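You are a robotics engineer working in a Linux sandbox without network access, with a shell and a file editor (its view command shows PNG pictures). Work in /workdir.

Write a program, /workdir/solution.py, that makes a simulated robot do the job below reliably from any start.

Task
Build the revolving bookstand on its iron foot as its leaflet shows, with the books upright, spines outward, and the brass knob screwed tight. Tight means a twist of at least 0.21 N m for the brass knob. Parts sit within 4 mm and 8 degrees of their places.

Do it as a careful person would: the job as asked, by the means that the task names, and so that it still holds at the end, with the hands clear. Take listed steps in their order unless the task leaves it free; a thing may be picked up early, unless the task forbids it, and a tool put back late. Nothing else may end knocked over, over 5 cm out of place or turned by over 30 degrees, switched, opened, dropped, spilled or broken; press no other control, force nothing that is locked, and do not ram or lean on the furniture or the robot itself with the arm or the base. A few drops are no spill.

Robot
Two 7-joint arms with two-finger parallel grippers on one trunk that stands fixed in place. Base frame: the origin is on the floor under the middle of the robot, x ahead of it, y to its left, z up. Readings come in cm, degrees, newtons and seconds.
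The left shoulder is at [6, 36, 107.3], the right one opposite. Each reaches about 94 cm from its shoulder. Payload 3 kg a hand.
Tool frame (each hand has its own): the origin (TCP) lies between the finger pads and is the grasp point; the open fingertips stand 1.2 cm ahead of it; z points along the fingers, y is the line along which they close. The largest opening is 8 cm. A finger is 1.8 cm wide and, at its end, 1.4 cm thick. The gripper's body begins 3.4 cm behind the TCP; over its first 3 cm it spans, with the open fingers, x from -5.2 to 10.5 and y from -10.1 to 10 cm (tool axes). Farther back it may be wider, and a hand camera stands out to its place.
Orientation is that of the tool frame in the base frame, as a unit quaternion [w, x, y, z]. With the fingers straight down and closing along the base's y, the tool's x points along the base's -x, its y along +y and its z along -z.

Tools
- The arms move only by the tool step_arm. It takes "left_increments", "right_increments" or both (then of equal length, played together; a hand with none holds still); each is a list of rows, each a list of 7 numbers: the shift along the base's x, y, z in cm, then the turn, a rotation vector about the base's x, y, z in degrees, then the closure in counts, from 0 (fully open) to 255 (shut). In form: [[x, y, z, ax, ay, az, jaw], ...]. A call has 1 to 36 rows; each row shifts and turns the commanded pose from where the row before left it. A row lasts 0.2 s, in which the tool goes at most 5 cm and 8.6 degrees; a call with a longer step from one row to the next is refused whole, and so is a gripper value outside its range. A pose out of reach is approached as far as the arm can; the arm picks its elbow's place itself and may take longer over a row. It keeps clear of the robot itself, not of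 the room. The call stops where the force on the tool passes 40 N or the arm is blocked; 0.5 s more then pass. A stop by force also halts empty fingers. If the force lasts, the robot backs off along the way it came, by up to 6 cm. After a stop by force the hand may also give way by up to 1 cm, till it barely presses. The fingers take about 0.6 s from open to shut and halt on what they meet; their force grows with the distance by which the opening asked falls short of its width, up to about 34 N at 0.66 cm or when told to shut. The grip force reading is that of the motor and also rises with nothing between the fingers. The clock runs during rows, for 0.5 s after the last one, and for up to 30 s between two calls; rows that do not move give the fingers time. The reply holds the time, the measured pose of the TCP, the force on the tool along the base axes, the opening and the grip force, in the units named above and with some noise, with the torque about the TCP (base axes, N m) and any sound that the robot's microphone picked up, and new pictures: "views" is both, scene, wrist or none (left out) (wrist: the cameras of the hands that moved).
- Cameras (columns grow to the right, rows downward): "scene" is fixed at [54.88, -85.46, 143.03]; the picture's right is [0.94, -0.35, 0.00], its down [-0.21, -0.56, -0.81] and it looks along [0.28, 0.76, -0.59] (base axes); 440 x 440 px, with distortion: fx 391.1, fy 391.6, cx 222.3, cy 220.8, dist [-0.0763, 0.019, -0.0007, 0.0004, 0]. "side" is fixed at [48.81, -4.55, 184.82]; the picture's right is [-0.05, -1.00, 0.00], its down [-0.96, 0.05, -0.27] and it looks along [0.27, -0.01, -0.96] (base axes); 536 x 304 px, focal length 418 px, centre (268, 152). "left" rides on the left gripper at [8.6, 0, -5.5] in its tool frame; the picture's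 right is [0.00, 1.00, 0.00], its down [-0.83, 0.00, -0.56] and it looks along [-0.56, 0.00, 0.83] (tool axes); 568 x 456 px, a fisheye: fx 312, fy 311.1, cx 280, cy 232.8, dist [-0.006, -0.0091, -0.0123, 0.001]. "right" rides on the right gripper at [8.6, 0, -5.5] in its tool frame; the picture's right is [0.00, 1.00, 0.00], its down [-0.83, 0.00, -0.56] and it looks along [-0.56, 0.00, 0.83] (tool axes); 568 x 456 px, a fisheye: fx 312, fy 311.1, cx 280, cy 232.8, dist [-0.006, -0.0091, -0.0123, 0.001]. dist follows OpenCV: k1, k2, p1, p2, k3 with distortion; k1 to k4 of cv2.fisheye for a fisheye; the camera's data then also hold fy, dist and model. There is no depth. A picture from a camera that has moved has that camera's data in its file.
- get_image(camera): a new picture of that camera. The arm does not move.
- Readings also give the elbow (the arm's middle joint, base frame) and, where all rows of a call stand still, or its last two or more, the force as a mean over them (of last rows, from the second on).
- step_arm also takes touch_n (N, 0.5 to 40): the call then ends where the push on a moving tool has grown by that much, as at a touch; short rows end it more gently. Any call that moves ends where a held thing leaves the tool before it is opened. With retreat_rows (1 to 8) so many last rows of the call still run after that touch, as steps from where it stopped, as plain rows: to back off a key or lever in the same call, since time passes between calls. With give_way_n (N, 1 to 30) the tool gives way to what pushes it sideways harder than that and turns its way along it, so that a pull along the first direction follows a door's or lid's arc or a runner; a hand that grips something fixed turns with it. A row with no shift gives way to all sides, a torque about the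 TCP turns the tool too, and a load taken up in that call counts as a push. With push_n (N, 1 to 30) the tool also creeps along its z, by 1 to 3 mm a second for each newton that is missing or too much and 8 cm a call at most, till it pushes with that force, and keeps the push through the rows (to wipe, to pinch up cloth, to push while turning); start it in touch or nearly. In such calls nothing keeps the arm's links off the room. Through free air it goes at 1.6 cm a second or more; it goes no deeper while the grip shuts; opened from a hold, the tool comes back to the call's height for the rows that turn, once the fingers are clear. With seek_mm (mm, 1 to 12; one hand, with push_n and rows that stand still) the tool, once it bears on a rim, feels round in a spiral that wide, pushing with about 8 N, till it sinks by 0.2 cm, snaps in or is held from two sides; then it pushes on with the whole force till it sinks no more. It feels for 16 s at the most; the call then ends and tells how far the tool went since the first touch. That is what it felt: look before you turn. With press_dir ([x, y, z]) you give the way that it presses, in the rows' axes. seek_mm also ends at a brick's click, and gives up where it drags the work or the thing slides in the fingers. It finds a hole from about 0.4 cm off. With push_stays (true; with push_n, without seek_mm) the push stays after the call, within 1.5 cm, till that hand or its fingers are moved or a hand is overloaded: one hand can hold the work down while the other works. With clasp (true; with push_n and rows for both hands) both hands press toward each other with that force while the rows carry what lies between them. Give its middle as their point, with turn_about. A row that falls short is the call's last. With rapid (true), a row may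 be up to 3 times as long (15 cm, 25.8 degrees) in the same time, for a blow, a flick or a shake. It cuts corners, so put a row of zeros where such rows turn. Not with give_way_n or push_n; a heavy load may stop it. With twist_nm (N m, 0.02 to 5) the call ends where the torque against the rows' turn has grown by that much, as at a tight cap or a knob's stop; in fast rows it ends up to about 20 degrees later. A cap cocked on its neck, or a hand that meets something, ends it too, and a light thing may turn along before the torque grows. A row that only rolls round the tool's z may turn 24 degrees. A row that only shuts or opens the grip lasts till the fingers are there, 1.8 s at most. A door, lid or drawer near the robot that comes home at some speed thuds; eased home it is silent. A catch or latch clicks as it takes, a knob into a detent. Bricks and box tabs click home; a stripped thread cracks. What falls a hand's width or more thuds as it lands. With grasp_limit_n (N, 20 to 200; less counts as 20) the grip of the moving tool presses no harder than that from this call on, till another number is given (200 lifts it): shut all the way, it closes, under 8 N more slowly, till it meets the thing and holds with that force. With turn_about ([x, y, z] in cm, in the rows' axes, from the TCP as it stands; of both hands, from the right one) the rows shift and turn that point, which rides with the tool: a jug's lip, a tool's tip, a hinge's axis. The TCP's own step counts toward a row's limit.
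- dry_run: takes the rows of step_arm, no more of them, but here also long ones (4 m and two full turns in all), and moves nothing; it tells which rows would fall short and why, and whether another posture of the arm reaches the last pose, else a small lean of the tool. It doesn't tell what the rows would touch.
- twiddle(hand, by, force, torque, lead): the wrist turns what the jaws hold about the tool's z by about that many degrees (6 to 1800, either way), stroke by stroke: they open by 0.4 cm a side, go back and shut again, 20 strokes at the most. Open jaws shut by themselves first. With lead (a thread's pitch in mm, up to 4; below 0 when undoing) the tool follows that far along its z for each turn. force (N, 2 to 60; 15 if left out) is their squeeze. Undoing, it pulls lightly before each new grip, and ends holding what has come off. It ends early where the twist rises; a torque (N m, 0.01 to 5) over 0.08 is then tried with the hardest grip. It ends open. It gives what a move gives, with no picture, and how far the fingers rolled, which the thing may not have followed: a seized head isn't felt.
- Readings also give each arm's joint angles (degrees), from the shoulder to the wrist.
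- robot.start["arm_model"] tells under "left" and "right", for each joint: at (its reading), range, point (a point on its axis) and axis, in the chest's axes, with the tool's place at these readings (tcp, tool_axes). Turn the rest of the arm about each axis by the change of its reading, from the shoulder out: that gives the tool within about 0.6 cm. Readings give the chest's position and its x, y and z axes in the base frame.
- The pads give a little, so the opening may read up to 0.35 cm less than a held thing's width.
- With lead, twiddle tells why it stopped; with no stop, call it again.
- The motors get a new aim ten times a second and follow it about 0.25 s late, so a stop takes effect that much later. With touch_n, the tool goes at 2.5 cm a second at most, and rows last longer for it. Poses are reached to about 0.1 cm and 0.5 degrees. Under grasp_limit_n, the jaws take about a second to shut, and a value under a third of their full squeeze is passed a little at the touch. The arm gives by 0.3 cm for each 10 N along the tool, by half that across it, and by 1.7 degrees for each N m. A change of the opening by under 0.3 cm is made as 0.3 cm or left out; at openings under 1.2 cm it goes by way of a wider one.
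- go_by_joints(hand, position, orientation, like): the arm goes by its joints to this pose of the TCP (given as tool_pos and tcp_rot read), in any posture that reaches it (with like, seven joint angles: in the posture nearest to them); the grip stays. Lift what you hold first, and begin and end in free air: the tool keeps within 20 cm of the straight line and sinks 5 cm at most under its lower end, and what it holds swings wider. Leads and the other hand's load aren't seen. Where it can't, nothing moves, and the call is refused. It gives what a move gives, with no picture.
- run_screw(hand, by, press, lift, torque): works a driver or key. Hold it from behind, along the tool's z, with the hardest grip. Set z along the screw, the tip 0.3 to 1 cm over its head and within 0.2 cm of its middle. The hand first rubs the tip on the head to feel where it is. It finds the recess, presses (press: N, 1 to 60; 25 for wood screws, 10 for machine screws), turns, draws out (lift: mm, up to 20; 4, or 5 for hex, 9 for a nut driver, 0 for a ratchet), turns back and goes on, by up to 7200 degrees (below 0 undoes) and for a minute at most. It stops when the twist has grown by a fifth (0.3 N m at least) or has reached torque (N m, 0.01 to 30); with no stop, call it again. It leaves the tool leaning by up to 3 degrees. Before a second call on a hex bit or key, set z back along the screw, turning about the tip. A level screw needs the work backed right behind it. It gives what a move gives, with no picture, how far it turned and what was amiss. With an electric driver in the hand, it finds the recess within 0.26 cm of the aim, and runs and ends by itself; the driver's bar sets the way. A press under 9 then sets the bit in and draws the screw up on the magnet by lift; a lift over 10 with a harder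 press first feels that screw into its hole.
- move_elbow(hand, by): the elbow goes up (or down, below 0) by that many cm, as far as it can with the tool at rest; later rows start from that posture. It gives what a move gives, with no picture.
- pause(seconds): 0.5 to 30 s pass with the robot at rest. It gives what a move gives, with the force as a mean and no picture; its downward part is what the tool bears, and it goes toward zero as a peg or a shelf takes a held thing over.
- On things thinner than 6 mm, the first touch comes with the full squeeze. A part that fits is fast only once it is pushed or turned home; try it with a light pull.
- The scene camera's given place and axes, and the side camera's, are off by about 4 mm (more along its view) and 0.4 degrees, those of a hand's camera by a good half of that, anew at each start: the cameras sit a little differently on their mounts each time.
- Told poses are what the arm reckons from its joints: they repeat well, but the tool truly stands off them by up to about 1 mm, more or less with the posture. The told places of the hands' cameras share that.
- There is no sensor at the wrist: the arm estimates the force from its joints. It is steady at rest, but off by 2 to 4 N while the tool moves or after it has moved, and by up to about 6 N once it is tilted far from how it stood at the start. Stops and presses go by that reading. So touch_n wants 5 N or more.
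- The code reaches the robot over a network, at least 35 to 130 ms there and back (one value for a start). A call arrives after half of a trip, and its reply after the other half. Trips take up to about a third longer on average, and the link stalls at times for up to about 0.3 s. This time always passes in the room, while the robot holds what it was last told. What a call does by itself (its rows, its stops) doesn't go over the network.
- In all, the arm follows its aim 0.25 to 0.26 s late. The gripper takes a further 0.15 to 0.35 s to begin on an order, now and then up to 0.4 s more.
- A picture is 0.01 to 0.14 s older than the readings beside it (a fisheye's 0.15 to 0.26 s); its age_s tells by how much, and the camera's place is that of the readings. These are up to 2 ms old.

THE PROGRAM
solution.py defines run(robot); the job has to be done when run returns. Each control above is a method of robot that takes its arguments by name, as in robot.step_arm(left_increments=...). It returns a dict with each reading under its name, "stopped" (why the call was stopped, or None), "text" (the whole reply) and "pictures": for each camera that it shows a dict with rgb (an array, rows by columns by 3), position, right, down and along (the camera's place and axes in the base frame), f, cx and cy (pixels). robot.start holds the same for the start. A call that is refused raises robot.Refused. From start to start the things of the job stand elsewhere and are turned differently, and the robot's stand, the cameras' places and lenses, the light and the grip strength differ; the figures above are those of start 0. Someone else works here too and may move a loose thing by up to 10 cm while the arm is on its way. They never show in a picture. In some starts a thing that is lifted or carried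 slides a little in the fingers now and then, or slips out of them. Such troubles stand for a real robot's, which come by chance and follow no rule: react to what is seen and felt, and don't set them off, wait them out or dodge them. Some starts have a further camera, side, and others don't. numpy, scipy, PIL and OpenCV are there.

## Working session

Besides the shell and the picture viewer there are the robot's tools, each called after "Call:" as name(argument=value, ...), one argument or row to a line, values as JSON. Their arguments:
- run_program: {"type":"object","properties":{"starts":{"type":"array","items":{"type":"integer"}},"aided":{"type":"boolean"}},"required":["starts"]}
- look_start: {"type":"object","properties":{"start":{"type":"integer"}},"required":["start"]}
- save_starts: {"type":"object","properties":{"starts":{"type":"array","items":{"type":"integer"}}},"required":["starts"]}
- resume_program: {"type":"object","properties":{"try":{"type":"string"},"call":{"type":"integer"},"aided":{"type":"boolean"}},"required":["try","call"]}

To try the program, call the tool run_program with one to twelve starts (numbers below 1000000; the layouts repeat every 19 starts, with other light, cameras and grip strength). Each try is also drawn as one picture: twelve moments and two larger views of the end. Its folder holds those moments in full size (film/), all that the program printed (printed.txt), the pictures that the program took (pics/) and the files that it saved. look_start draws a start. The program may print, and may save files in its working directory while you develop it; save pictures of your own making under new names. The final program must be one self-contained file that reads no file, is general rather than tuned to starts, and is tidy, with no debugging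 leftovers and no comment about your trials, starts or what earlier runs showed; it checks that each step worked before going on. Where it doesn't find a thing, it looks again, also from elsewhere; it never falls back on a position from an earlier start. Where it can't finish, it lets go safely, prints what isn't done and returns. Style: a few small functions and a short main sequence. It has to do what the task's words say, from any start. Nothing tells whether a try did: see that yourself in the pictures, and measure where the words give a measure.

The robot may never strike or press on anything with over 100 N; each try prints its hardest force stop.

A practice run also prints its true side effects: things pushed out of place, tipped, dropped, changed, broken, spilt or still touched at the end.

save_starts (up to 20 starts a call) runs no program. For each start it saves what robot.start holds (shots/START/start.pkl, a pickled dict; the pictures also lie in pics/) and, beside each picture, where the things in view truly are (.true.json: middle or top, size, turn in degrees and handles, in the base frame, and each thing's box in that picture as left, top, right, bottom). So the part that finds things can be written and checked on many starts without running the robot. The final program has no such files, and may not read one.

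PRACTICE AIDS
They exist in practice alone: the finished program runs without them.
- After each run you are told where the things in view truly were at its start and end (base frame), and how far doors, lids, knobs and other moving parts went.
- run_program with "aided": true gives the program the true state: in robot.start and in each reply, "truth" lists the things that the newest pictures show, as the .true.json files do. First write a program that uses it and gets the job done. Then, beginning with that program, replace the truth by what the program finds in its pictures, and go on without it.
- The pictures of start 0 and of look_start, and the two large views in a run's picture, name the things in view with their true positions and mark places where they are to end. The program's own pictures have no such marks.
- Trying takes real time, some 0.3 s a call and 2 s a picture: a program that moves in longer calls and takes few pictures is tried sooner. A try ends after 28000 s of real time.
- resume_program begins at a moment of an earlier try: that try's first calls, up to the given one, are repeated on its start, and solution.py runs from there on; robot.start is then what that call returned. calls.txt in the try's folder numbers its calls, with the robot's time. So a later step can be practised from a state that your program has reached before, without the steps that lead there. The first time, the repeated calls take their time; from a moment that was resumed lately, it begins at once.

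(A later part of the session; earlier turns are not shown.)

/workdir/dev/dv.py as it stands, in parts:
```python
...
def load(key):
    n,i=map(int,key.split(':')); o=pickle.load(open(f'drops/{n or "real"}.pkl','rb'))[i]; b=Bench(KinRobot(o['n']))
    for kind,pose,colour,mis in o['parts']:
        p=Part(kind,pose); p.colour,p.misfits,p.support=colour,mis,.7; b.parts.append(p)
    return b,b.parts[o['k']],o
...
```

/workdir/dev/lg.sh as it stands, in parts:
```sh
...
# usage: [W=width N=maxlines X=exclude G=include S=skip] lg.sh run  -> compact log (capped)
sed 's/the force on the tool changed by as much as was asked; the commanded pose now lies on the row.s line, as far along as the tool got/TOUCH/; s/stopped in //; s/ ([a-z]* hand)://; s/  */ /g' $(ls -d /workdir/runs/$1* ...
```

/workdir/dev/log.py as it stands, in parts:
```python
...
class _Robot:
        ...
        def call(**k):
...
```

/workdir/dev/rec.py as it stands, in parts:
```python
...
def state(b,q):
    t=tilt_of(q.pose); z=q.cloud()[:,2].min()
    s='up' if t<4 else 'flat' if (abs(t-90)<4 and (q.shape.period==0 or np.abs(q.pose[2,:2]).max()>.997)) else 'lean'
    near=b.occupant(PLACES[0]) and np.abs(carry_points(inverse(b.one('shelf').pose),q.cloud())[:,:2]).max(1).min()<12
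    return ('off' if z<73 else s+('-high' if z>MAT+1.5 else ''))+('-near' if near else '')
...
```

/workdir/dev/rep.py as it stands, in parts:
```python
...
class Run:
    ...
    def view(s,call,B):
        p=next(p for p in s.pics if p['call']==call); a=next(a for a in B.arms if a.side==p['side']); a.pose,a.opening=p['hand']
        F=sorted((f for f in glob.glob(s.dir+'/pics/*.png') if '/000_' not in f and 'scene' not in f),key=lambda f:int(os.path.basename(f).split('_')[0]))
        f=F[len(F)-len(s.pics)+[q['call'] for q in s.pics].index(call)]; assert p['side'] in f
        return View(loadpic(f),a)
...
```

```bash
cd /workdir && awk '/follow left divider/{n++} n==3' runs/054_start89/log.txt | grep -v "steer" | sed 's/  */ /g; s/(left hand)://' | cut -c1-140 | head -48; awk '/follow left divider/{n++} n==4' runs/054_start89/log.txt | grep -v "steer\|look_at" | sed 's/  */ /g; s/(left hand)://' | cut -c1-140 | head -40
```

```text
 504 c255 follow left divider PLACE cost -12.7 [75.13 29.39 75.10 y89.5 t0.0] -> [72.90 -2.72 77.29 y145.2 t0.1]
 504 c255 pick w0.8 s0.8 g[0. 0. 9.4]
 512 c259 -> confirm divider [75.06 29.48 75.10 y89.7 t0.0] s0.88/29 T[-0.04 -0.02 0.03]
 516 c261 -> pick True o0.70 [75.00 29.50 84.50 y89.8 t0.2]
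 517 c263 -> look_at_load s0.80/25 dhold [-0.03 -0.01 -0. 0.43 0.25 0.45]
 529 c266 insert 
 529 c267 -> look_at_load s0.75/25 dhold [ 0.14 0.02 -0. 0.36 0.39 0.58]
 529 c267 -> sight shelf [68.48 -1.02 76.89 y55.2 t0.1] s0.72/90 T[-0.02 -0.02 -0.04] | rel [1.50 -0.08 1.79 y179.8 t0.4]
 530 c269 -> look_at_load s0.75/25 dhold [0.13 0.02 0. 0.37 0. 0.57]
 530 c269 -> sight shelf [68.44 -1.04 76.88 y55.2 t0.1] s0.74/102 T[-0.06 -0.04 -0.04] | rel [-0.03 -0.06 1.38 y-179.7 t0.7]
 536 c274 * l 7 row 7  TOUCH [72.59, -2.55, 87.06] F [-1.3, 0.4, 1.5] o 0.7
 536 c275 -> height_over 0.46
 538 c277 -> height_over 0.46
 541 c279 -> look_at_load s0.79/26 dhold [ 0.08 0.01 0. 0.37 -0.85 0.32]
 541 c279 -> sight shelf [68.38 -0.99 76.88 y55.5 t0.1] s0.78/100 T[-0.02 0.01 -0.04] | rel [0.04 0.00 1.28 y179.7 t0.5]
 547 c285 -> height_over 0.47
 548 c287 -> height_over 0.48
 550 c289 -> look_at_load s0.52/27 dhold [ 0.19 -0.03 0.16 0.65 0.16 0.24]
 550 c289 -> sight shelf [68.36 -0.98 76.88 y56.0 t0.1] s0.76/100 T[-0.04 0.03 -0.04] | rel [0.16 0.00 0.28 y179.7 t1.2]
 557 c294 * l 7 row 7  TOUCH [72.48, -2.48, 87.16] F [-0.2, -0.9, -0.8] o 0.7
 557 c295 -> height_over 0.35
 558 c297 -> height_over 0.32
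 561 c299 -> look_at_load s0.78/26 dhold [ 0.3 -0.05 0.16 0.93 0.99 0.37]
 561 c299 -> sight shelf [68.32 -1.03 76.88 y56.4 t0.1] s0.75/101 T[-0.08 -0.02 -0.05] | rel [0.06 -0.01 1.43 y179.6 t0.6]
 566 c304 * l 7 row 4  TOUCH [72.46, -2.49, 87.89] F [0.0, -0.9, -1.7] o 0.7
 566 c305 -> height_over 1.10
 568 c307 -> look_at_load s0.80/26 dhold [ 0.31 -0.07 0.16 1.01 1.07 0.34]
 568 c307 -> sight shelf [68.31 -0.99 76.88 y57.0 t0.1] s0.75/106 T[-0.1 0.02 -0.05] | rel [-0.02 -0.16 1.54 y179.5 t0.4]
 574 c313 -> height_over 0.28
 577 c316 -> check divider [72.67 -2.56 77.28 y-33.1 t0.1] s0.88/26 T[-0.03 -0.06 0.01]
 577 c316 follow left divider PLACE cost -6.1 [87.98 29.32 75.10 y89.0 t0.0] -> [69.85 3.31 77.27 y-123.1 t0.1]
 577 c316 pick w0.8 s3.4 g[0. 0. 9.4]
 590 c321 -> confirm divider [87.93 29.41 75.10 y89.4 t0.0] s0.82/37 T[-0.07 -0.09 0.03]
 595 c323 -> pick True o0.73 [86.87 29.44 84.41 y89.5 t6.5]
 606 c328 insert 
 606 c329 -> sight shelf [68.37 -1.07 76.88 y57.0 t0.1] s0.76/81 T[-0.03 -0.06 -0.05] | rel [1.49 -0.10 1.83 y179.1 t0.9]
 607 c331 -> sight shelf [68.32 -1.18 76.88 y56.9 t0.1] s0.75/72 T[-0.08 -0.18 -0.05] | rel [0.08 0.00 1.36 y179.6 t0.8]
 613 c336 * l 7 row 7  TOUCH [69.74, 3.1, 87.08] F [1.3, 0.1, 0.4] o 0.7
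 613 c337 -> height_over 0.48
 615 c338 * l 4 row 4  TOUCH [69.76, 3.09, 87.08] F [0.5, -0.6, 0.9] o 0.7
 615 c339 -> height_over 0.48
 618 c341 -> sight shelf [68.33 -1.11 76.87 y57.5 t0.1] s0.72/85 T[ 0.03 -0.1 -0.05] | rel [0.06 -0.03 1.54 y179.8 t0.4]
 624 c347 -> height_over 0.49
 625 c348 * l 5 row 5  TOUCH [69.8, 3.06, 87.09] F [-1.2, -1.2, -0.7] o 0.7
 625 c349 -> height_over 0.52
 628 c351 -> sight shelf [68.35 -1.11 76.87 y57.5 t0.1] s0.74/85 T[ 0.05 -0. -0.05] | rel [0.19 -0.01 0.69 y-180.0 t2.1]
 632 c355 * l 7 row 3  TOUCH [69.76, 3.28, 88.01] F [-3.1, 0.1, -0.9] o 0.7
 632 c356 -> height_over 1.13
 634 c358 -> sight shelf [68.33 -1.15 76.87 y57.7 t0.1] s0.71/89 T[ 0.03 -0.04 -0.05] | rel [0.21 -0.12 1.49 y-180.0 t1.0]
 639 c363 * l 7 row 5  TOUCH [69.77, 3.11, 88.04] F [-0.2, 1.0, 0.1] o 0.7
 639 c364 -> height_over 1.14
 641 c366 -> sight shelf [68.33 -1.17 76.87 y58.0 t0.1] s0.75/88 T[ 0.02 -0.06 -0.05] | rel [0.12 -0.06 1.45 y179.7 t1.3]
 644 c368 * l 7 row 4  TOUCH [69.74, 3.11, 88.06] F [-0.5, -0.7, -0.8] o 0.7
 644 c369 -> height_over 1.14
 645 c371 -> sight shelf [68.32 -1.17 76.87 y58.2 t0.1] s0.74/88 T[ 0.01 -0.06 -0.05] | rel [-0.10 -0.08 1.51 y179.9 t0.2]
 650 c376 * l 7 row 4  TOUCH [69.71, 3.16, 87.99] F [-2.9, -0.6, -0.7] o 0.7
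 650 c377 -> height_over 1.07
 652 c379 -> sight shelf [68.32 -1.18 76.87 y58.2 t0.1] s0.74/87 T[ 0.02 -0.07 -0.06] | rel [-0.11 -0.02 1.54 y179.7 t0.2]
 658 c385 -> height_over 0.13
 661 c388 -> check divider [69.73 3.21 77.26 y58.2 t0.1] s0.82/25 T[ 0.03 -0.08 -0.01]
 661 c388 follow right post PLACE cost -20.6 [83.66 -42.08 75.40 y-57.9 t0.0] -> [66.17 7.92 77.35 y-61.8 t0.1]
 661 c388 pick w1.2 s1.2 g[0. 0. 9.]
 675 c393 -> confirm post [83.64 -41.98 75.40 y-46.2 t0.0] s0.62/26 T[ 0.04 0.12 -0. ]
 679 c395 -> pick True o1.19 [83.59 -42.01 84.42 y-46.3 t0.3]
 688 c399 insert 
 688 c400 -> sight shelf [68.41 -1.07 76.87 y58.0 t0.1] s0.72/97 T[ 0.11 0.04 -0.06] | rel [0.92 -0.65 1.68 y149.9 t0.5]
 690 c402 -> sight shelf [68.39 -1.08 76.87 y58.1 t0.1] s0.72/103 T[ 0.09 0.03 -0.06] | rel [0.02 0.04 1.36 y149.8 t0.3]
 693 c405 -> height_over 0.01
 696 c408 -> check post [66.31 8.04 77.35 y148.0 t0.1] s0.66/21 T[ 0.01 0.05 -0.05]
 696 c408 follow right post PLACE cost -17.5 [79.35 -42.08 75.40 y118.3 t0.0] -> [59.31 -3.15 77.37 y13.0 t0.1]
```

```bash
cd /workdir && f(){ awk -v a=$2 -v b=$3 '{c=substr($2,2)+0} c>=a&&c<=b' runs/$1/log.txt | grep -v "steer" | sed 's/  */ /g; s/([a-z]* hand)://' | cut -c1-${4:-200}; }; cat > dev/lc.sh <<'E'
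#!/bin/sh
# lc.sh rundir-prefix from to [width] [exclude]
awk -v a=$2 -v b=$3 '{c=substr($2,2)+0} c>=a&&c<=b' $(ls -d /workdir/runs/$1* | head -1)/log.txt | grep -v "steer\|${5:-steer}" | sed 's/  */ /g; s/([a-z]* hand)://; s/^ *[0-9]* //' | cut -c1-${4:-180} | head -${N:-45}
E
sh dev/lc.sh 054_start86 428 600 230 look_at; echo; sh dev/lc.sh 054_start87 58 100 ; echo;  sh dev/lc.sh 054_start88 596 696
```

```text
c432 -> height_over 0.04
c435 -> check post [59.80 -3.89 77.43 y-123.1 t0.0] s0.68/21 T[-0.1 0.01 0.03]
c435 follow right post PLACE cost -12.8 [86.04 -36.17 75.58 y96.4 t0.6] -> [78.06 -0.05 77.42 y-168.1 t0.0]
c435 pick w1.2 s1.2 g[0. 0. 9.]
c439 -> confirm post [85.96 -36.31 75.58 y98.0 t0.6] s0.55/27 T[-0.03 -0.15 0.18]
c441 -> pick True o1.20 [85.93 -36.33 84.58 y97.7 t14.7]
c445 insert 
c446 -> sight shelf [69.00 -2.07 76.93 y146.7 t0.0] s0.68/78 T[ 0. -0.07 0. ] | rel [1.15 -0.72 1.76 y134.8 t0.4]
c448 -> sight shelf [69.02 -2.05 76.93 y146.7 t0.0] s0.70/85 T[ 0.02 -0.05 0. ] | rel [0.07 -0.01 1.28 y134.9 t0.1]
c452 -> height_over 0.05
c455 !! follow the post doesn't seem to sit in its place
c455 TROUBLE the post doesn't seem to sit in its place
c455 let_go 
c485 recognise 12 views
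c485 -> recognise True placed 8; weak/tilted: 
c485 follow right post PLACE cost -9.7 [73.04 -36.54 75.52 y57.7 t0.6] -> [70.87 -11.05 77.42 y101.7 t0.0]
c485 pick w1.2 s1.2 g[0. 0. 9.]
c489 -> confirm post [72.99 -36.53 75.52 y55.1 t0.6] s0.66/27 T[-0.09 -0.09 0.12]
c491 -> pick True o1.20 [73.01 -36.46 84.56 y55.3 t0.5]
c494 * r 17 row 6  the held thing left the tool [74.86, -28.86, 86.29] F [0.7, 1.0, -0.5] o 0.0
c494 !! follow the post slipped out of the fingers
c494 TROUBLE the post slipped out of the fingers
c494 let_go 
c525 * go_by_joints {'hand': 'right', 'position': [48.02, -47.95, 105.73], 'orientation': [-0.0019999790003307444, 0.0009999895001653722, 0.9999895001653721, -0.003999958000661489], 'like': [-16, -18, 0, 140, 0, 58, -16]} None []
c525 recognise 12 views
c525 -> recognise True placed 8; weak/tilted: post [74.21 -33.81 76.61 y170.0 t89.2] s0.48/215 T[ 0.02 -0.08 0.24]
c537 recognise 16 views
c537 -> recognise True placed 8; weak/tilted: post [74.18 -33.81 76.50 y163.2 t89.7] s0.47/320 T[-0. -0.09 0.18]
c537 follow right post ASIDE cost 33.0 [74.18 -33.81 76.50 y-100.1 t89.7] -> [82.50 -3.80 75.54 y90.0 t90.0]
c537 pick w1.2 s5.1 g[0. 0. 9.]
c543 -> confirm post [74.39 -33.86 76.50 y-99.5 t89.7] s0.64/21 T[ 0.16 -0.12 0.18]
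c545 !! pick the fingers missed the post
c545 TROUBLE the fingers missed the post
c545 let_go 
c576 * go_by_joints {'hand': 'right', 'position': [48.02, -47.96, 105.6], 'orientation': [0.00199999500001875, -0.000999997500009375, 0.9999975000093749, 0.0], 'like': [-16, -18, 0, 140, 0, 58, -16]} None []
c576 recognise 12 views
c576 -> recognise True placed 8; weak/tilted: post [72.69 -34.39 76.53 y0.2 t89.2] s0.45/168 T[ 0.05 -0.04 0.29]
c588 recognise 16 views
c588 -> recognise True placed 8; weak/tilted: post [72.67 -34.39 76.39 y-6.1 t89.3] s0.43/254 T[ 0.02 -0.04 0.15]
c588 follow right post ASIDE cost 28.7 [72.67 -34.39 76.39 y-98.0 t89.3] -> [82.50 -3.80 75.54 y90.0 t90.0]
c588 pick w1.2 s3.2 g[0. 0. 9.]
c593 -> confirm post [72.65 -34.11 76.39 y-97.9 t89.3] s0.52/13 T[-0. 0.24 0.15]
c595 !! pick the fingers missed the post
c595 TROUBLE the fingers missed the post
c595 STOPPED at trouble

c59 -> confirm green book [75.99 -23.00 74.90 y-120.0 t0.0] s0.88/58 
c59 follow left knob ASIDE cost 6.7 [64.92 -7.85 74.90 y-51.7 t0.0] -> [62.00 33.25 74.90 y60.0 t0.0]
c59 pick w3.0 s3.0 g[0. 0. 1.35]
c64 -> confirm knob [64.98 -7.80 74.90 y-48.7 t0.0] s0.52/26 
c66 !! pick the fingers missed the knob
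c66 TROUBLE the fingers missed the knob
c66 let_go 
c67 * l 7 row 6  the force on the tool passed its limit at 40 N (the readings are from after the stop) [64.92, -7.82, 79.73] F [-1.1, 0.5, 1.3] o 0.0
c96 recognise 12 views
c96 -> recognise True placed 0; weak/tilted: 
c96 follow left knob ASIDE cost 7.4 [64.96 -7.85 74.90 y-104.7 t0.0] -> [62.25 33.50 74.90 y60.0 t0.0]
c96 pick w3.0 s3.0 g[0. 0. 1.35]
c100 -> confirm knob [65.00 -7.87 74.90 y-105.7 t0.0] s0.53/26 

c598 -> height_over 0.06
c601 -> confirm top [68.59 0.03 86.89 y-39.9 t0.1] s0.86/77 
c601 follow right knob ASIDE cost 11.4 [62.69 -11.09 74.90 y63.2 t0.0] -> [63.50 -15.00 74.90 y60.0 t0.0]
c601 pick w3.0 s3.0 g[0. 0. 1.1]
c605 -> confirm knob [62.62 -11.11 74.90 y63.0 t0.0] s0.71/25 
c607 -> pick True o2.92 [62.64 -11.11 76.42 y62.9 t15.0]
c609 -> look_at_load s0.63/20 dhold [-0.02 -0. 0. 0.09 -0.39 -0.07]
c611 set_down 
c612 -> look_at_load s0.62/20 dhold [-0.02 -0. 0. 0.08 -0.54 -0.06]
c617 -> confirm knob [63.60 -14.90 74.90 y58.8 t0.0] s0.69/25 
c617 follow right knob PLACE cost -6.3 [63.60 -14.90 74.90 y103.8 t0.0] -> [68.56 0.05 89.06 y169.8 t0.1]
c617 pick w3.0 s3.0 g[0. 0. 1.35]
c621 -> confirm knob [63.57 -14.99 74.90 y103.7 t0.0] s0.63/26 
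c622 * r 5 row 4  TOUCH [63.6, -15.0, 77.05] F [1.6, -1.0, 1.0] o 4.21
c622 !! pick the fingers met something on their way to the knob
c622 TROUBLE the fingers met something on their way to the knob
c622 let_go 
c652 recognise 12 views
c652 -> recognise True placed 18; weak/tilted: 
c652 follow right knob PLACE cost -5.9 [63.61 -14.94 74.90 y23.4 t0.0] -> [68.57 0.00 89.06 y170.6 t0.1]
c652 pick w3.0 s3.0 g[0. 0. 1.35]
c656 -> confirm knob [63.56 -14.93 74.90 y19.5 t0.0] s0.55/26 
c658 !! pick the fingers missed the knob
c658 TROUBLE the fingers missed the knob
c658 let_go 
c688 recognise 12 views
c688 -> recognise True placed 18; weak/tilted: 
c688 follow right knob PLACE cost -3.5 [63.61 -14.92 74.90 y22.8 t0.0] -> [68.59 0.01 89.06 y170.5 t0.1]
c688 pick w3.0 s3.0 g[0. 0. 1.35]
c692 -> confirm knob [63.53 -14.90 74.90 y22.4 t0.0] s0.55/26 
c694 -> pick True o2.85 [63.48 -14.84 76.29 y22.7 t0.2]
c694 screw_on 
c696 -> look_at_load s0.64/19 dhold [ 0.03 0.07 0. -0.01 -0.01 0. ]
```

```bash
cd /workdir && ls runs/054_start88 runs/054_start88/pics | head -20; grep -E "^ *(62[12]|65[678]|659|66[01])\b" runs/054_start88/calls.txt | cut -c1-250; grep -E "^ *(6[4-8])\b" runs/054_start87/calls.txt | cut -c1-250; grep -E "^ *(54[3-6]|59[3-5])\b" runs/054_start86/calls.txt | cut -c1-250; cat dev/rep.py | head -8 | cut -c1-200
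```

```text
runs/054_start88:
calls.txt
film
film.png
log.txt
pics
printed.txt
solution.py
state.pkl

runs/054_start88/pics:
000_left.json
000_left.png
000_right.json
000_right.png
000_scene.json
000_scene.png
000_side.json
000_side.png
005_left.json
621 1093.4 s get_image
622 1096.0 s step_arm
656 1160.7 s get_image
657 1166.4 s step_arm
658 1167.9 s step_arm
659 1169.8 s step_arm
660 1171.2 s step_arm
661 1172.7 s step_arm
64 153.5 s get_image
65 157.2 s step_arm
66 158.8 s step_arm
67 160.4 s step_arm
68 161.8 s step_arm
543 1072.2 s get_image
544 1075.0 s step_arm
545 1076.5 s step_arm
546 1078.5 s step_arm
593 1215.5 s get_image
594 1218.5 s step_arm
595 1219.8 s step_arm
"""replay helpers: R=Run('023'); R.view(call); R.bench(call)"""
from off import *
class Run:
    def __init__(s,name):
        s.dir=(sorted(glob.glob(f'/workdir/keep/{name}*'))+sorted(glob.glob(f'/workdir/runs/{name}*')))[0]; d=pickle.load(open(s.dir+'/state.pkl','rb')); s.snaps,s.pics,s.truths=d['snaps'],d['pics'],d
    def snap(s,call): return [x for x in s.snaps if x['call']<=call][-1]
    def bench(s,call):
        x=s.snap(call); B=Bench(FakeRobot)
```

```bash
cd /workdir && ls runs/054_start88/pics | grep -E "^6[25]" | tr '\n' ' '; python3 - <<'E'
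import pickle,cv2,numpy as np,glob
for r,cs in(('054_start88',range(655,662)),('054_start87',range(63,70))):
    d=pickle.load(open(f'runs/{r}/state.pkl','rb'))
    print([(c,p) for c,s,J,p in d['joints'] if c in cs])
ims=[cv2.imread(glob.glob(f'runs/{r}/pics/{c}_*.png')[0])[130:400,130:430] for r,c in(('054_start88',621),('054_start88',656),('054_start87','064'),('054_start86',543),('054_start86',593),('054_start86',455))]
cv2.imwrite('v/a.png',cv2.resize(np.vstack([np.hstack(ims[:3]),np.hstack(ims[3:])]),None,fx=1.3,fy=1.3))
E
```

```text
621_right.json 621_right.png 625_right.json 625_right.png 629_right.json 629_right.png 650_right.json 650_right.png 654_right.json 654_right.png 658_right.json 658_right.png [(655, [63.63, -14.9, 79.73]), (657, [63.6, -14.92, 84.35]), (658, [63.6, -14.92, 84.35]), (659, [63.61, -14.94, 84.95]), (660, [63.59, -14.93, 88.5]), (661, [63.58, -14.89, 100.03])]
[(63, [64.93, -7.86, 79.71]), (65, [64.98, -7.8, 79.25]), (66, [65.02, -7.91, 79.74]), (67, [64.92, -7.82, 79.73]), (68, [64.96, -7.87, 83.27]), (69, [64.96, -7.8, 100.02])]Traceback (most recent call last):
  File "<stdin>", line 5, in <module>
IndexError: list index out of range
```

View /workdir/v/a.png

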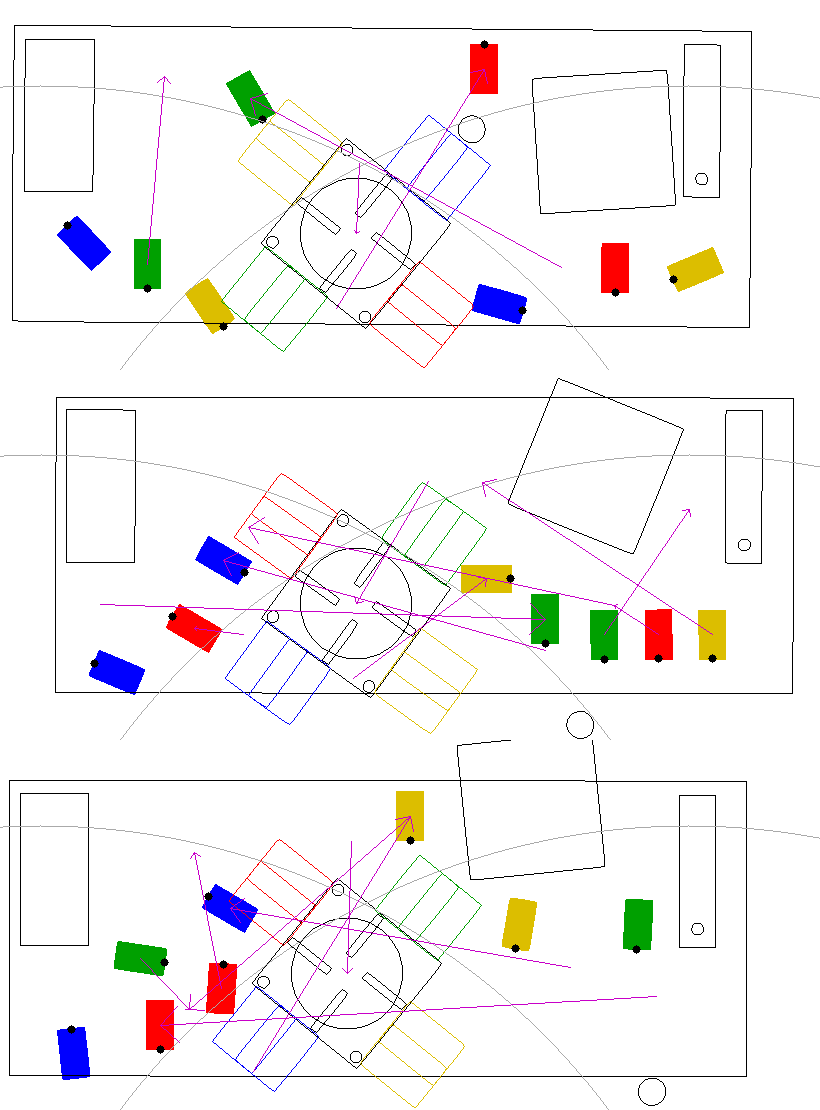

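```bash
cd /workdir && cat > dev/pv.py <<'E'
"""pv.py run call... : crops of the program's pictures by log call number"""
import pickle,cv2,numpy as np,glob,sys
d=glob.glob(f'/workdir/keep/{sys.argv[1]}*')[0]; S=pickle.load(open(d+'/state.pkl','rb'))
files=[f for f in sorted(glob.glob(d+'/pics/*.png'),key=lambda f:int(f.split('/')[-1].split('_')[0])) if '/000_' not in f]
calls=[p['call'] for p in S['pics']]; ims=[]
for c in map(int,sys.argv[2:]):
    i=int(np.argmin(np.abs(np.array(calls)-c))); im=cv2.imread(files[i])[60:400,110:450].copy(); cv2.putText(im,str(calls[i]),(5,20),0,.6,(0,0,255),2); ims.append(im)
    print([(k,p) for k,s,J,p in S['joints'] if c<k<c+3])
ims+=[0*ims[0]]*(-len(ims)%3)
cv2.imwrite('/workdir/v/a.png',np.vstack([np.hstack(ims[i:i+3]) for i in range(0,len(ims),3)]))
E
python3 dev/pv.py 054_start86 543 593 455
```

```text
[(544, [75.94, -24.9, 77.19]), (545, [75.95, -24.9, 77.21])]
[(594, [73.9, -25.23, 78.33]), (595, [73.89, -25.25, 78.33])]
[(456, [77.08, -0.26, 90.47]), (457, [76.17, -0.41, 93.86])]
```

View /workdir/v/a.png

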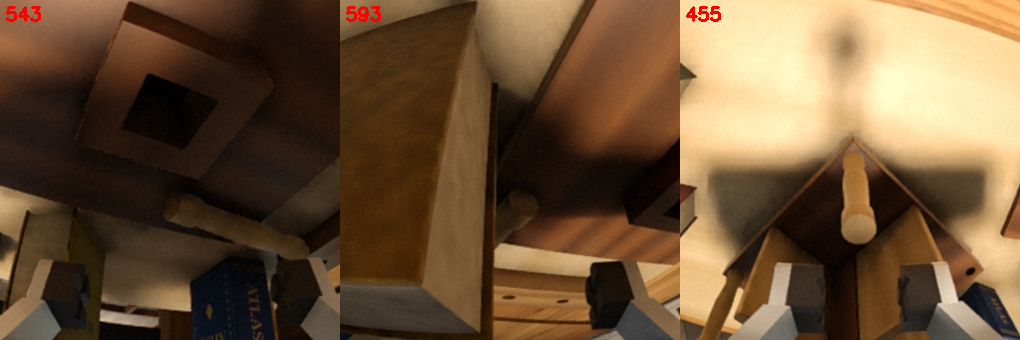

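```bash
cd /workdir && cat src/f_find.py; sh dev/lc.sh 054_start90 654 700 420
```

```text
# ---------------------------------------------------------------- finding the parts

COUNTS = {"shelf": 1, "top": 1, "foot": 1, "mat": 1, "table": 1, "divider rack": 1, "post rack": 1,
          "book": 8, "divider": 4, "post": 4, "knob": 1}
FIXTURES = ("table", "mat", "divider rack", "post rack")
SIDES = {"book": [turn(x=90), turn(y=90)], "divider": [turn(x=90), turn(y=90)], "post": [turn(x=90)],
         "knob": [turn(x=17), turn(x=28), turn(x=90), turn(x=103)], "shelf": [turn(x=115)], "top": [turn(x=180)]}
SURE, LIKELY, POSSIBLE = 0.48, 0.36, 0.28


def headings(shape, side):
    """The side turned every way about the vertical that looks different."""
    period = shape.period if abs(side[2, 2]) > 0.999 or shape.period == 180 else 360
    return spins(min(30 / shape.radius, 20), period or 1) @ side


def standing(kind):
    """Poses of a part that stands on the bench."""
    shape = SHAPES[kind]
    if kind in ("table", "mat"):
        return [shift(z=TABLE) @ turn(z=yaw) for yaw in np.arange(-5, 5, 0.7)]
    return [shift(z=floor) @ way for way in headings(shape, np.eye(4)) for floor in (MAT, TABLE)[:1 + (kind == "knob")]]


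def lying(kind):
    """Poses of a part that lies flat, on the bench or on another part."""
    shape = SHAPES[kind]
    return [shape.resting(way, MAT + height) for side in [np.eye(4), *SIDES.get(kind, [])]
            for way in headings(shape, side) for height in (-0.85, 0, 1, 3.4, 7.6, 12.8)]


def leaning(kind):
    """Poses of a part at any slant."""
    shape = SHAPES[kind]
    step, steepest = min(55 / shape.radius, 20), 45 if kind in ("shelf", "top", "foot") else 91
    sides = [turn(x=tilt) @ roll for tilt in np.arange(step, steepest + 30 * (not shape.period), step)
             for roll in spins(15, shape.period or 1)]
    return [shape.resting(yaw @ side, MAT + height) for side in sides for yaw in spins(step) for height in (0, 3.4)]


def still_seated(part, views, scene):
    """A part that was put in its place is taken to be there, unless the views clearly deny it."""
    seated, loose, others = part.twin(), part.twin(), [other for other in scene if other is not part]
    astray, play = (shift(x=0.8), RESTING) if part.kind == "book" else (shift(z=0.9), LOOSE)
    fit([seated], views, others, LEANING)
    refit(loose, [part.pose, part.pose @ astray], views, others, play)
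    part.support = max(seated.support, loose.support)
    return part.support > POSSIBLE and (loose.support < seated.support + 0.12 or loose.is_at(part.pose, 0.3, 7))


class Search:
    """Makes out the parts in a set of views. Ghosts are finds that have proved wrong. What the
    earliest views bear out as well, with all parts accounted for, belongs to the room."""

    def __init__(self, views, ghosts=(), earliest=(), flat=False):
        self.views, self.ghosts, self.earliest, self.flat = views, ghosts, earliest, flat
        self.found, self.candidates, self.relief = [], [], None

    def missing(self, kind):
        return COUNTS[kind] - sum(part.kind == kind for part in self.found)

    def settle(self, part, scene):
        """Fit a part as resting where it is put, unless it clearly tilts or lies at another height."""
        others = [other for other in scene if other is not part]
        fit([part], self.views, others)
        if not self.flat and part.kind not in FIXTURES and part.support > 0.12:
            loose = part.twin()
            fit([loose], self.views, others, LOOSE)
            if loose.support > part.support + 0.04:
                part.pose, part.support = loose.pose, loose.support
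        part.support -= self.doubt(part, part not in scene)

    def doubt(self, part, new):
        """What speaks against a find: it has proved wrong, floats in the air, or is part of the room."""
        doubt = 0.12 * sum(ghost.kind == part.kind and part.is_at(ghost.pose, 1, 15) for ghost in self.ghosts)
        if self.earliest and new and part.support > 0.2:
            twin = part.twin()
            fit([twin], self.earliest, (), SEATED, reaches=(2, 2))
            gap, (x, _, z) = self.relief.clearance(part.pose[None], part.shape.sparse)[0], part.cloud().T
            doubt += max(twin.support - 0.15, 0) + 0.3 * (gap > 0.6 or z.min() < TABLE - 0.5 or x.max() > TABLE_BACK + 1)
        return doubt

    def refine(self, part):
        """Fit a part anew from poses that are swung about either of its ends; a post also end for end."""
        height = part.shape.height
        guesses = [part.pose @ end @ turn(*10 * way) @ inverse(end) for end in (shift(), shift(z=height)) for way in ROUND[::4]]
        if part.kind == "post":
            guesses += [part.pose @ shift(z=height + along) @ turn(x=180) for along in (0, 0.45, 0.9)]
            guesses += [part.pose @ shift(z=along) for along in (-0.9, -0.45, 0.45)]
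        for view in self.views:
            view.explain([other for other in self.found if other is not part])
        refit(part, [part.pose, *guesses], self.views, self.found, LOOSE, bias=0)
        return part

    def consider(self, candidates, scene, least):
        """Take the best candidates, as far as they are wanted and have room."""
        self.relief = Relief(self.found, 0.5)
        for part in candidates:
            self.settle(part, scene)
        self.candidates = sorted(self.candidates + candidates, key=lambda part: -part.support)
        for part in self.candidates:
            if part.support > least and self.missing(part.kind) and not any(map(part.overlaps, self.found)):
                self.found.append(part)

    def seek(self, stances, kinds, least=SURE):
        sweep, known = None, None
        for kind in filter(self.missing, kinds):
            if known != len(self.found):
                sweep, known = Sweep(self.views, self.found), len(self.found)
            poses = sweep.proposals([Part(kind, np.eye(4))], stances(kind), 2 * self.missing(kind) + 10)
            self.consider([Part(kind, pose) for pose in poses], self.found, least)

    def make_do(self):
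        """Improve the best of the weaker finds and take them, and make sure of those that tilt."""
        for kind in filter(self.missing, SIDES):
            weak = [part for part in self.candidates if part.kind == kind and not any(map(part.overlaps, self.found))]
            self.consider([self.refine(Part(kind, part.pose)) for part in weak[:self.missing(kind) + 2]], self.found, SURE)
        self.consider([], [], POSSIBLE)
        for part in self.found:
            if tilt_of(part.pose) > 6:
                self.refine(part)

    def seek_rack(self, kind):
        """Find a rack together with the parts in it."""
        rack = Part(kind, np.eye(4))
        for rack.pose in Sweep(self.views, self.found).proposals([rack, *rack_parts(rack)], standing(kind), 1):
            group = [rack, *rack_parts(rack)]
            self.consider(group, self.found + group, POSSIBLE)


def rack_parts(rack):
    """The parts as they would stand in a full rack."""
    kind, lift = ("divider", 0.2) if rack.kind == "divider rack" else ("post", 0.5)
    return [Part(kind, rack.pose @ shift(x, 0, lift) @ turn(z=90)) for x in RACK]


def calibrate(views):
    """Fit the cameras' mounts on the large parts that stand on the mat, and return those."""
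    search = Search(views, flat=True)
    for kinds in (("shelf", "top", "foot"), ("book",)):
        search.seek(standing, kinds, POSSIBLE)
        for view in views:
            view.explain([])
        for _ in range(2):
            fit(search.found, views, reaches=(6, 5, 4, 3, 2, 2), calibrate=True)
    return search.found
c654 !! insert the top doesn't go into its place
c654 TROUBLE the top doesn't go into its place
c654 let_go 
c657 -> look_at_load s0.79/63 dhold [-0.27 0.16 -0.02 0.03 -5.53 0.09]
c692 * go_by_joints {'hand': 'right', 'position': [48.04, -47.98, 105.77], 'orientation': [0.0, 0.000999999500000375, 0.999999500000375, 0.0], 'like': [-16, -18, 0, 140, 0, 58, -16]} None []
c692 recognise 12 views
c692 -> recognise False placed 2; weak/tilted: shelf [67.75 -2.70 76.85 y58.3 t0.0] s0.21/1045 T[-1.25 -0.6 -0.07]; green book [72.41 -5.60 78.10 y-31.5 t2.1] s0.54/296 ; blue book [65.90 1.14 78.22 y148.7 t2.5] s0.47/206 T[ 0.07 0.09 -0.08]; blue book [67.41 3.79 78.31 y147.4 t0.5] s0.43/295 T[ 0.03 -0.08 0.01]; red book [74.75 -0.84 78.33 y-119.1 t0.1] s0.41/393 T[-0.15 -0.24 0.03]; yellow book [72.26 0.72 78.30 y6
```

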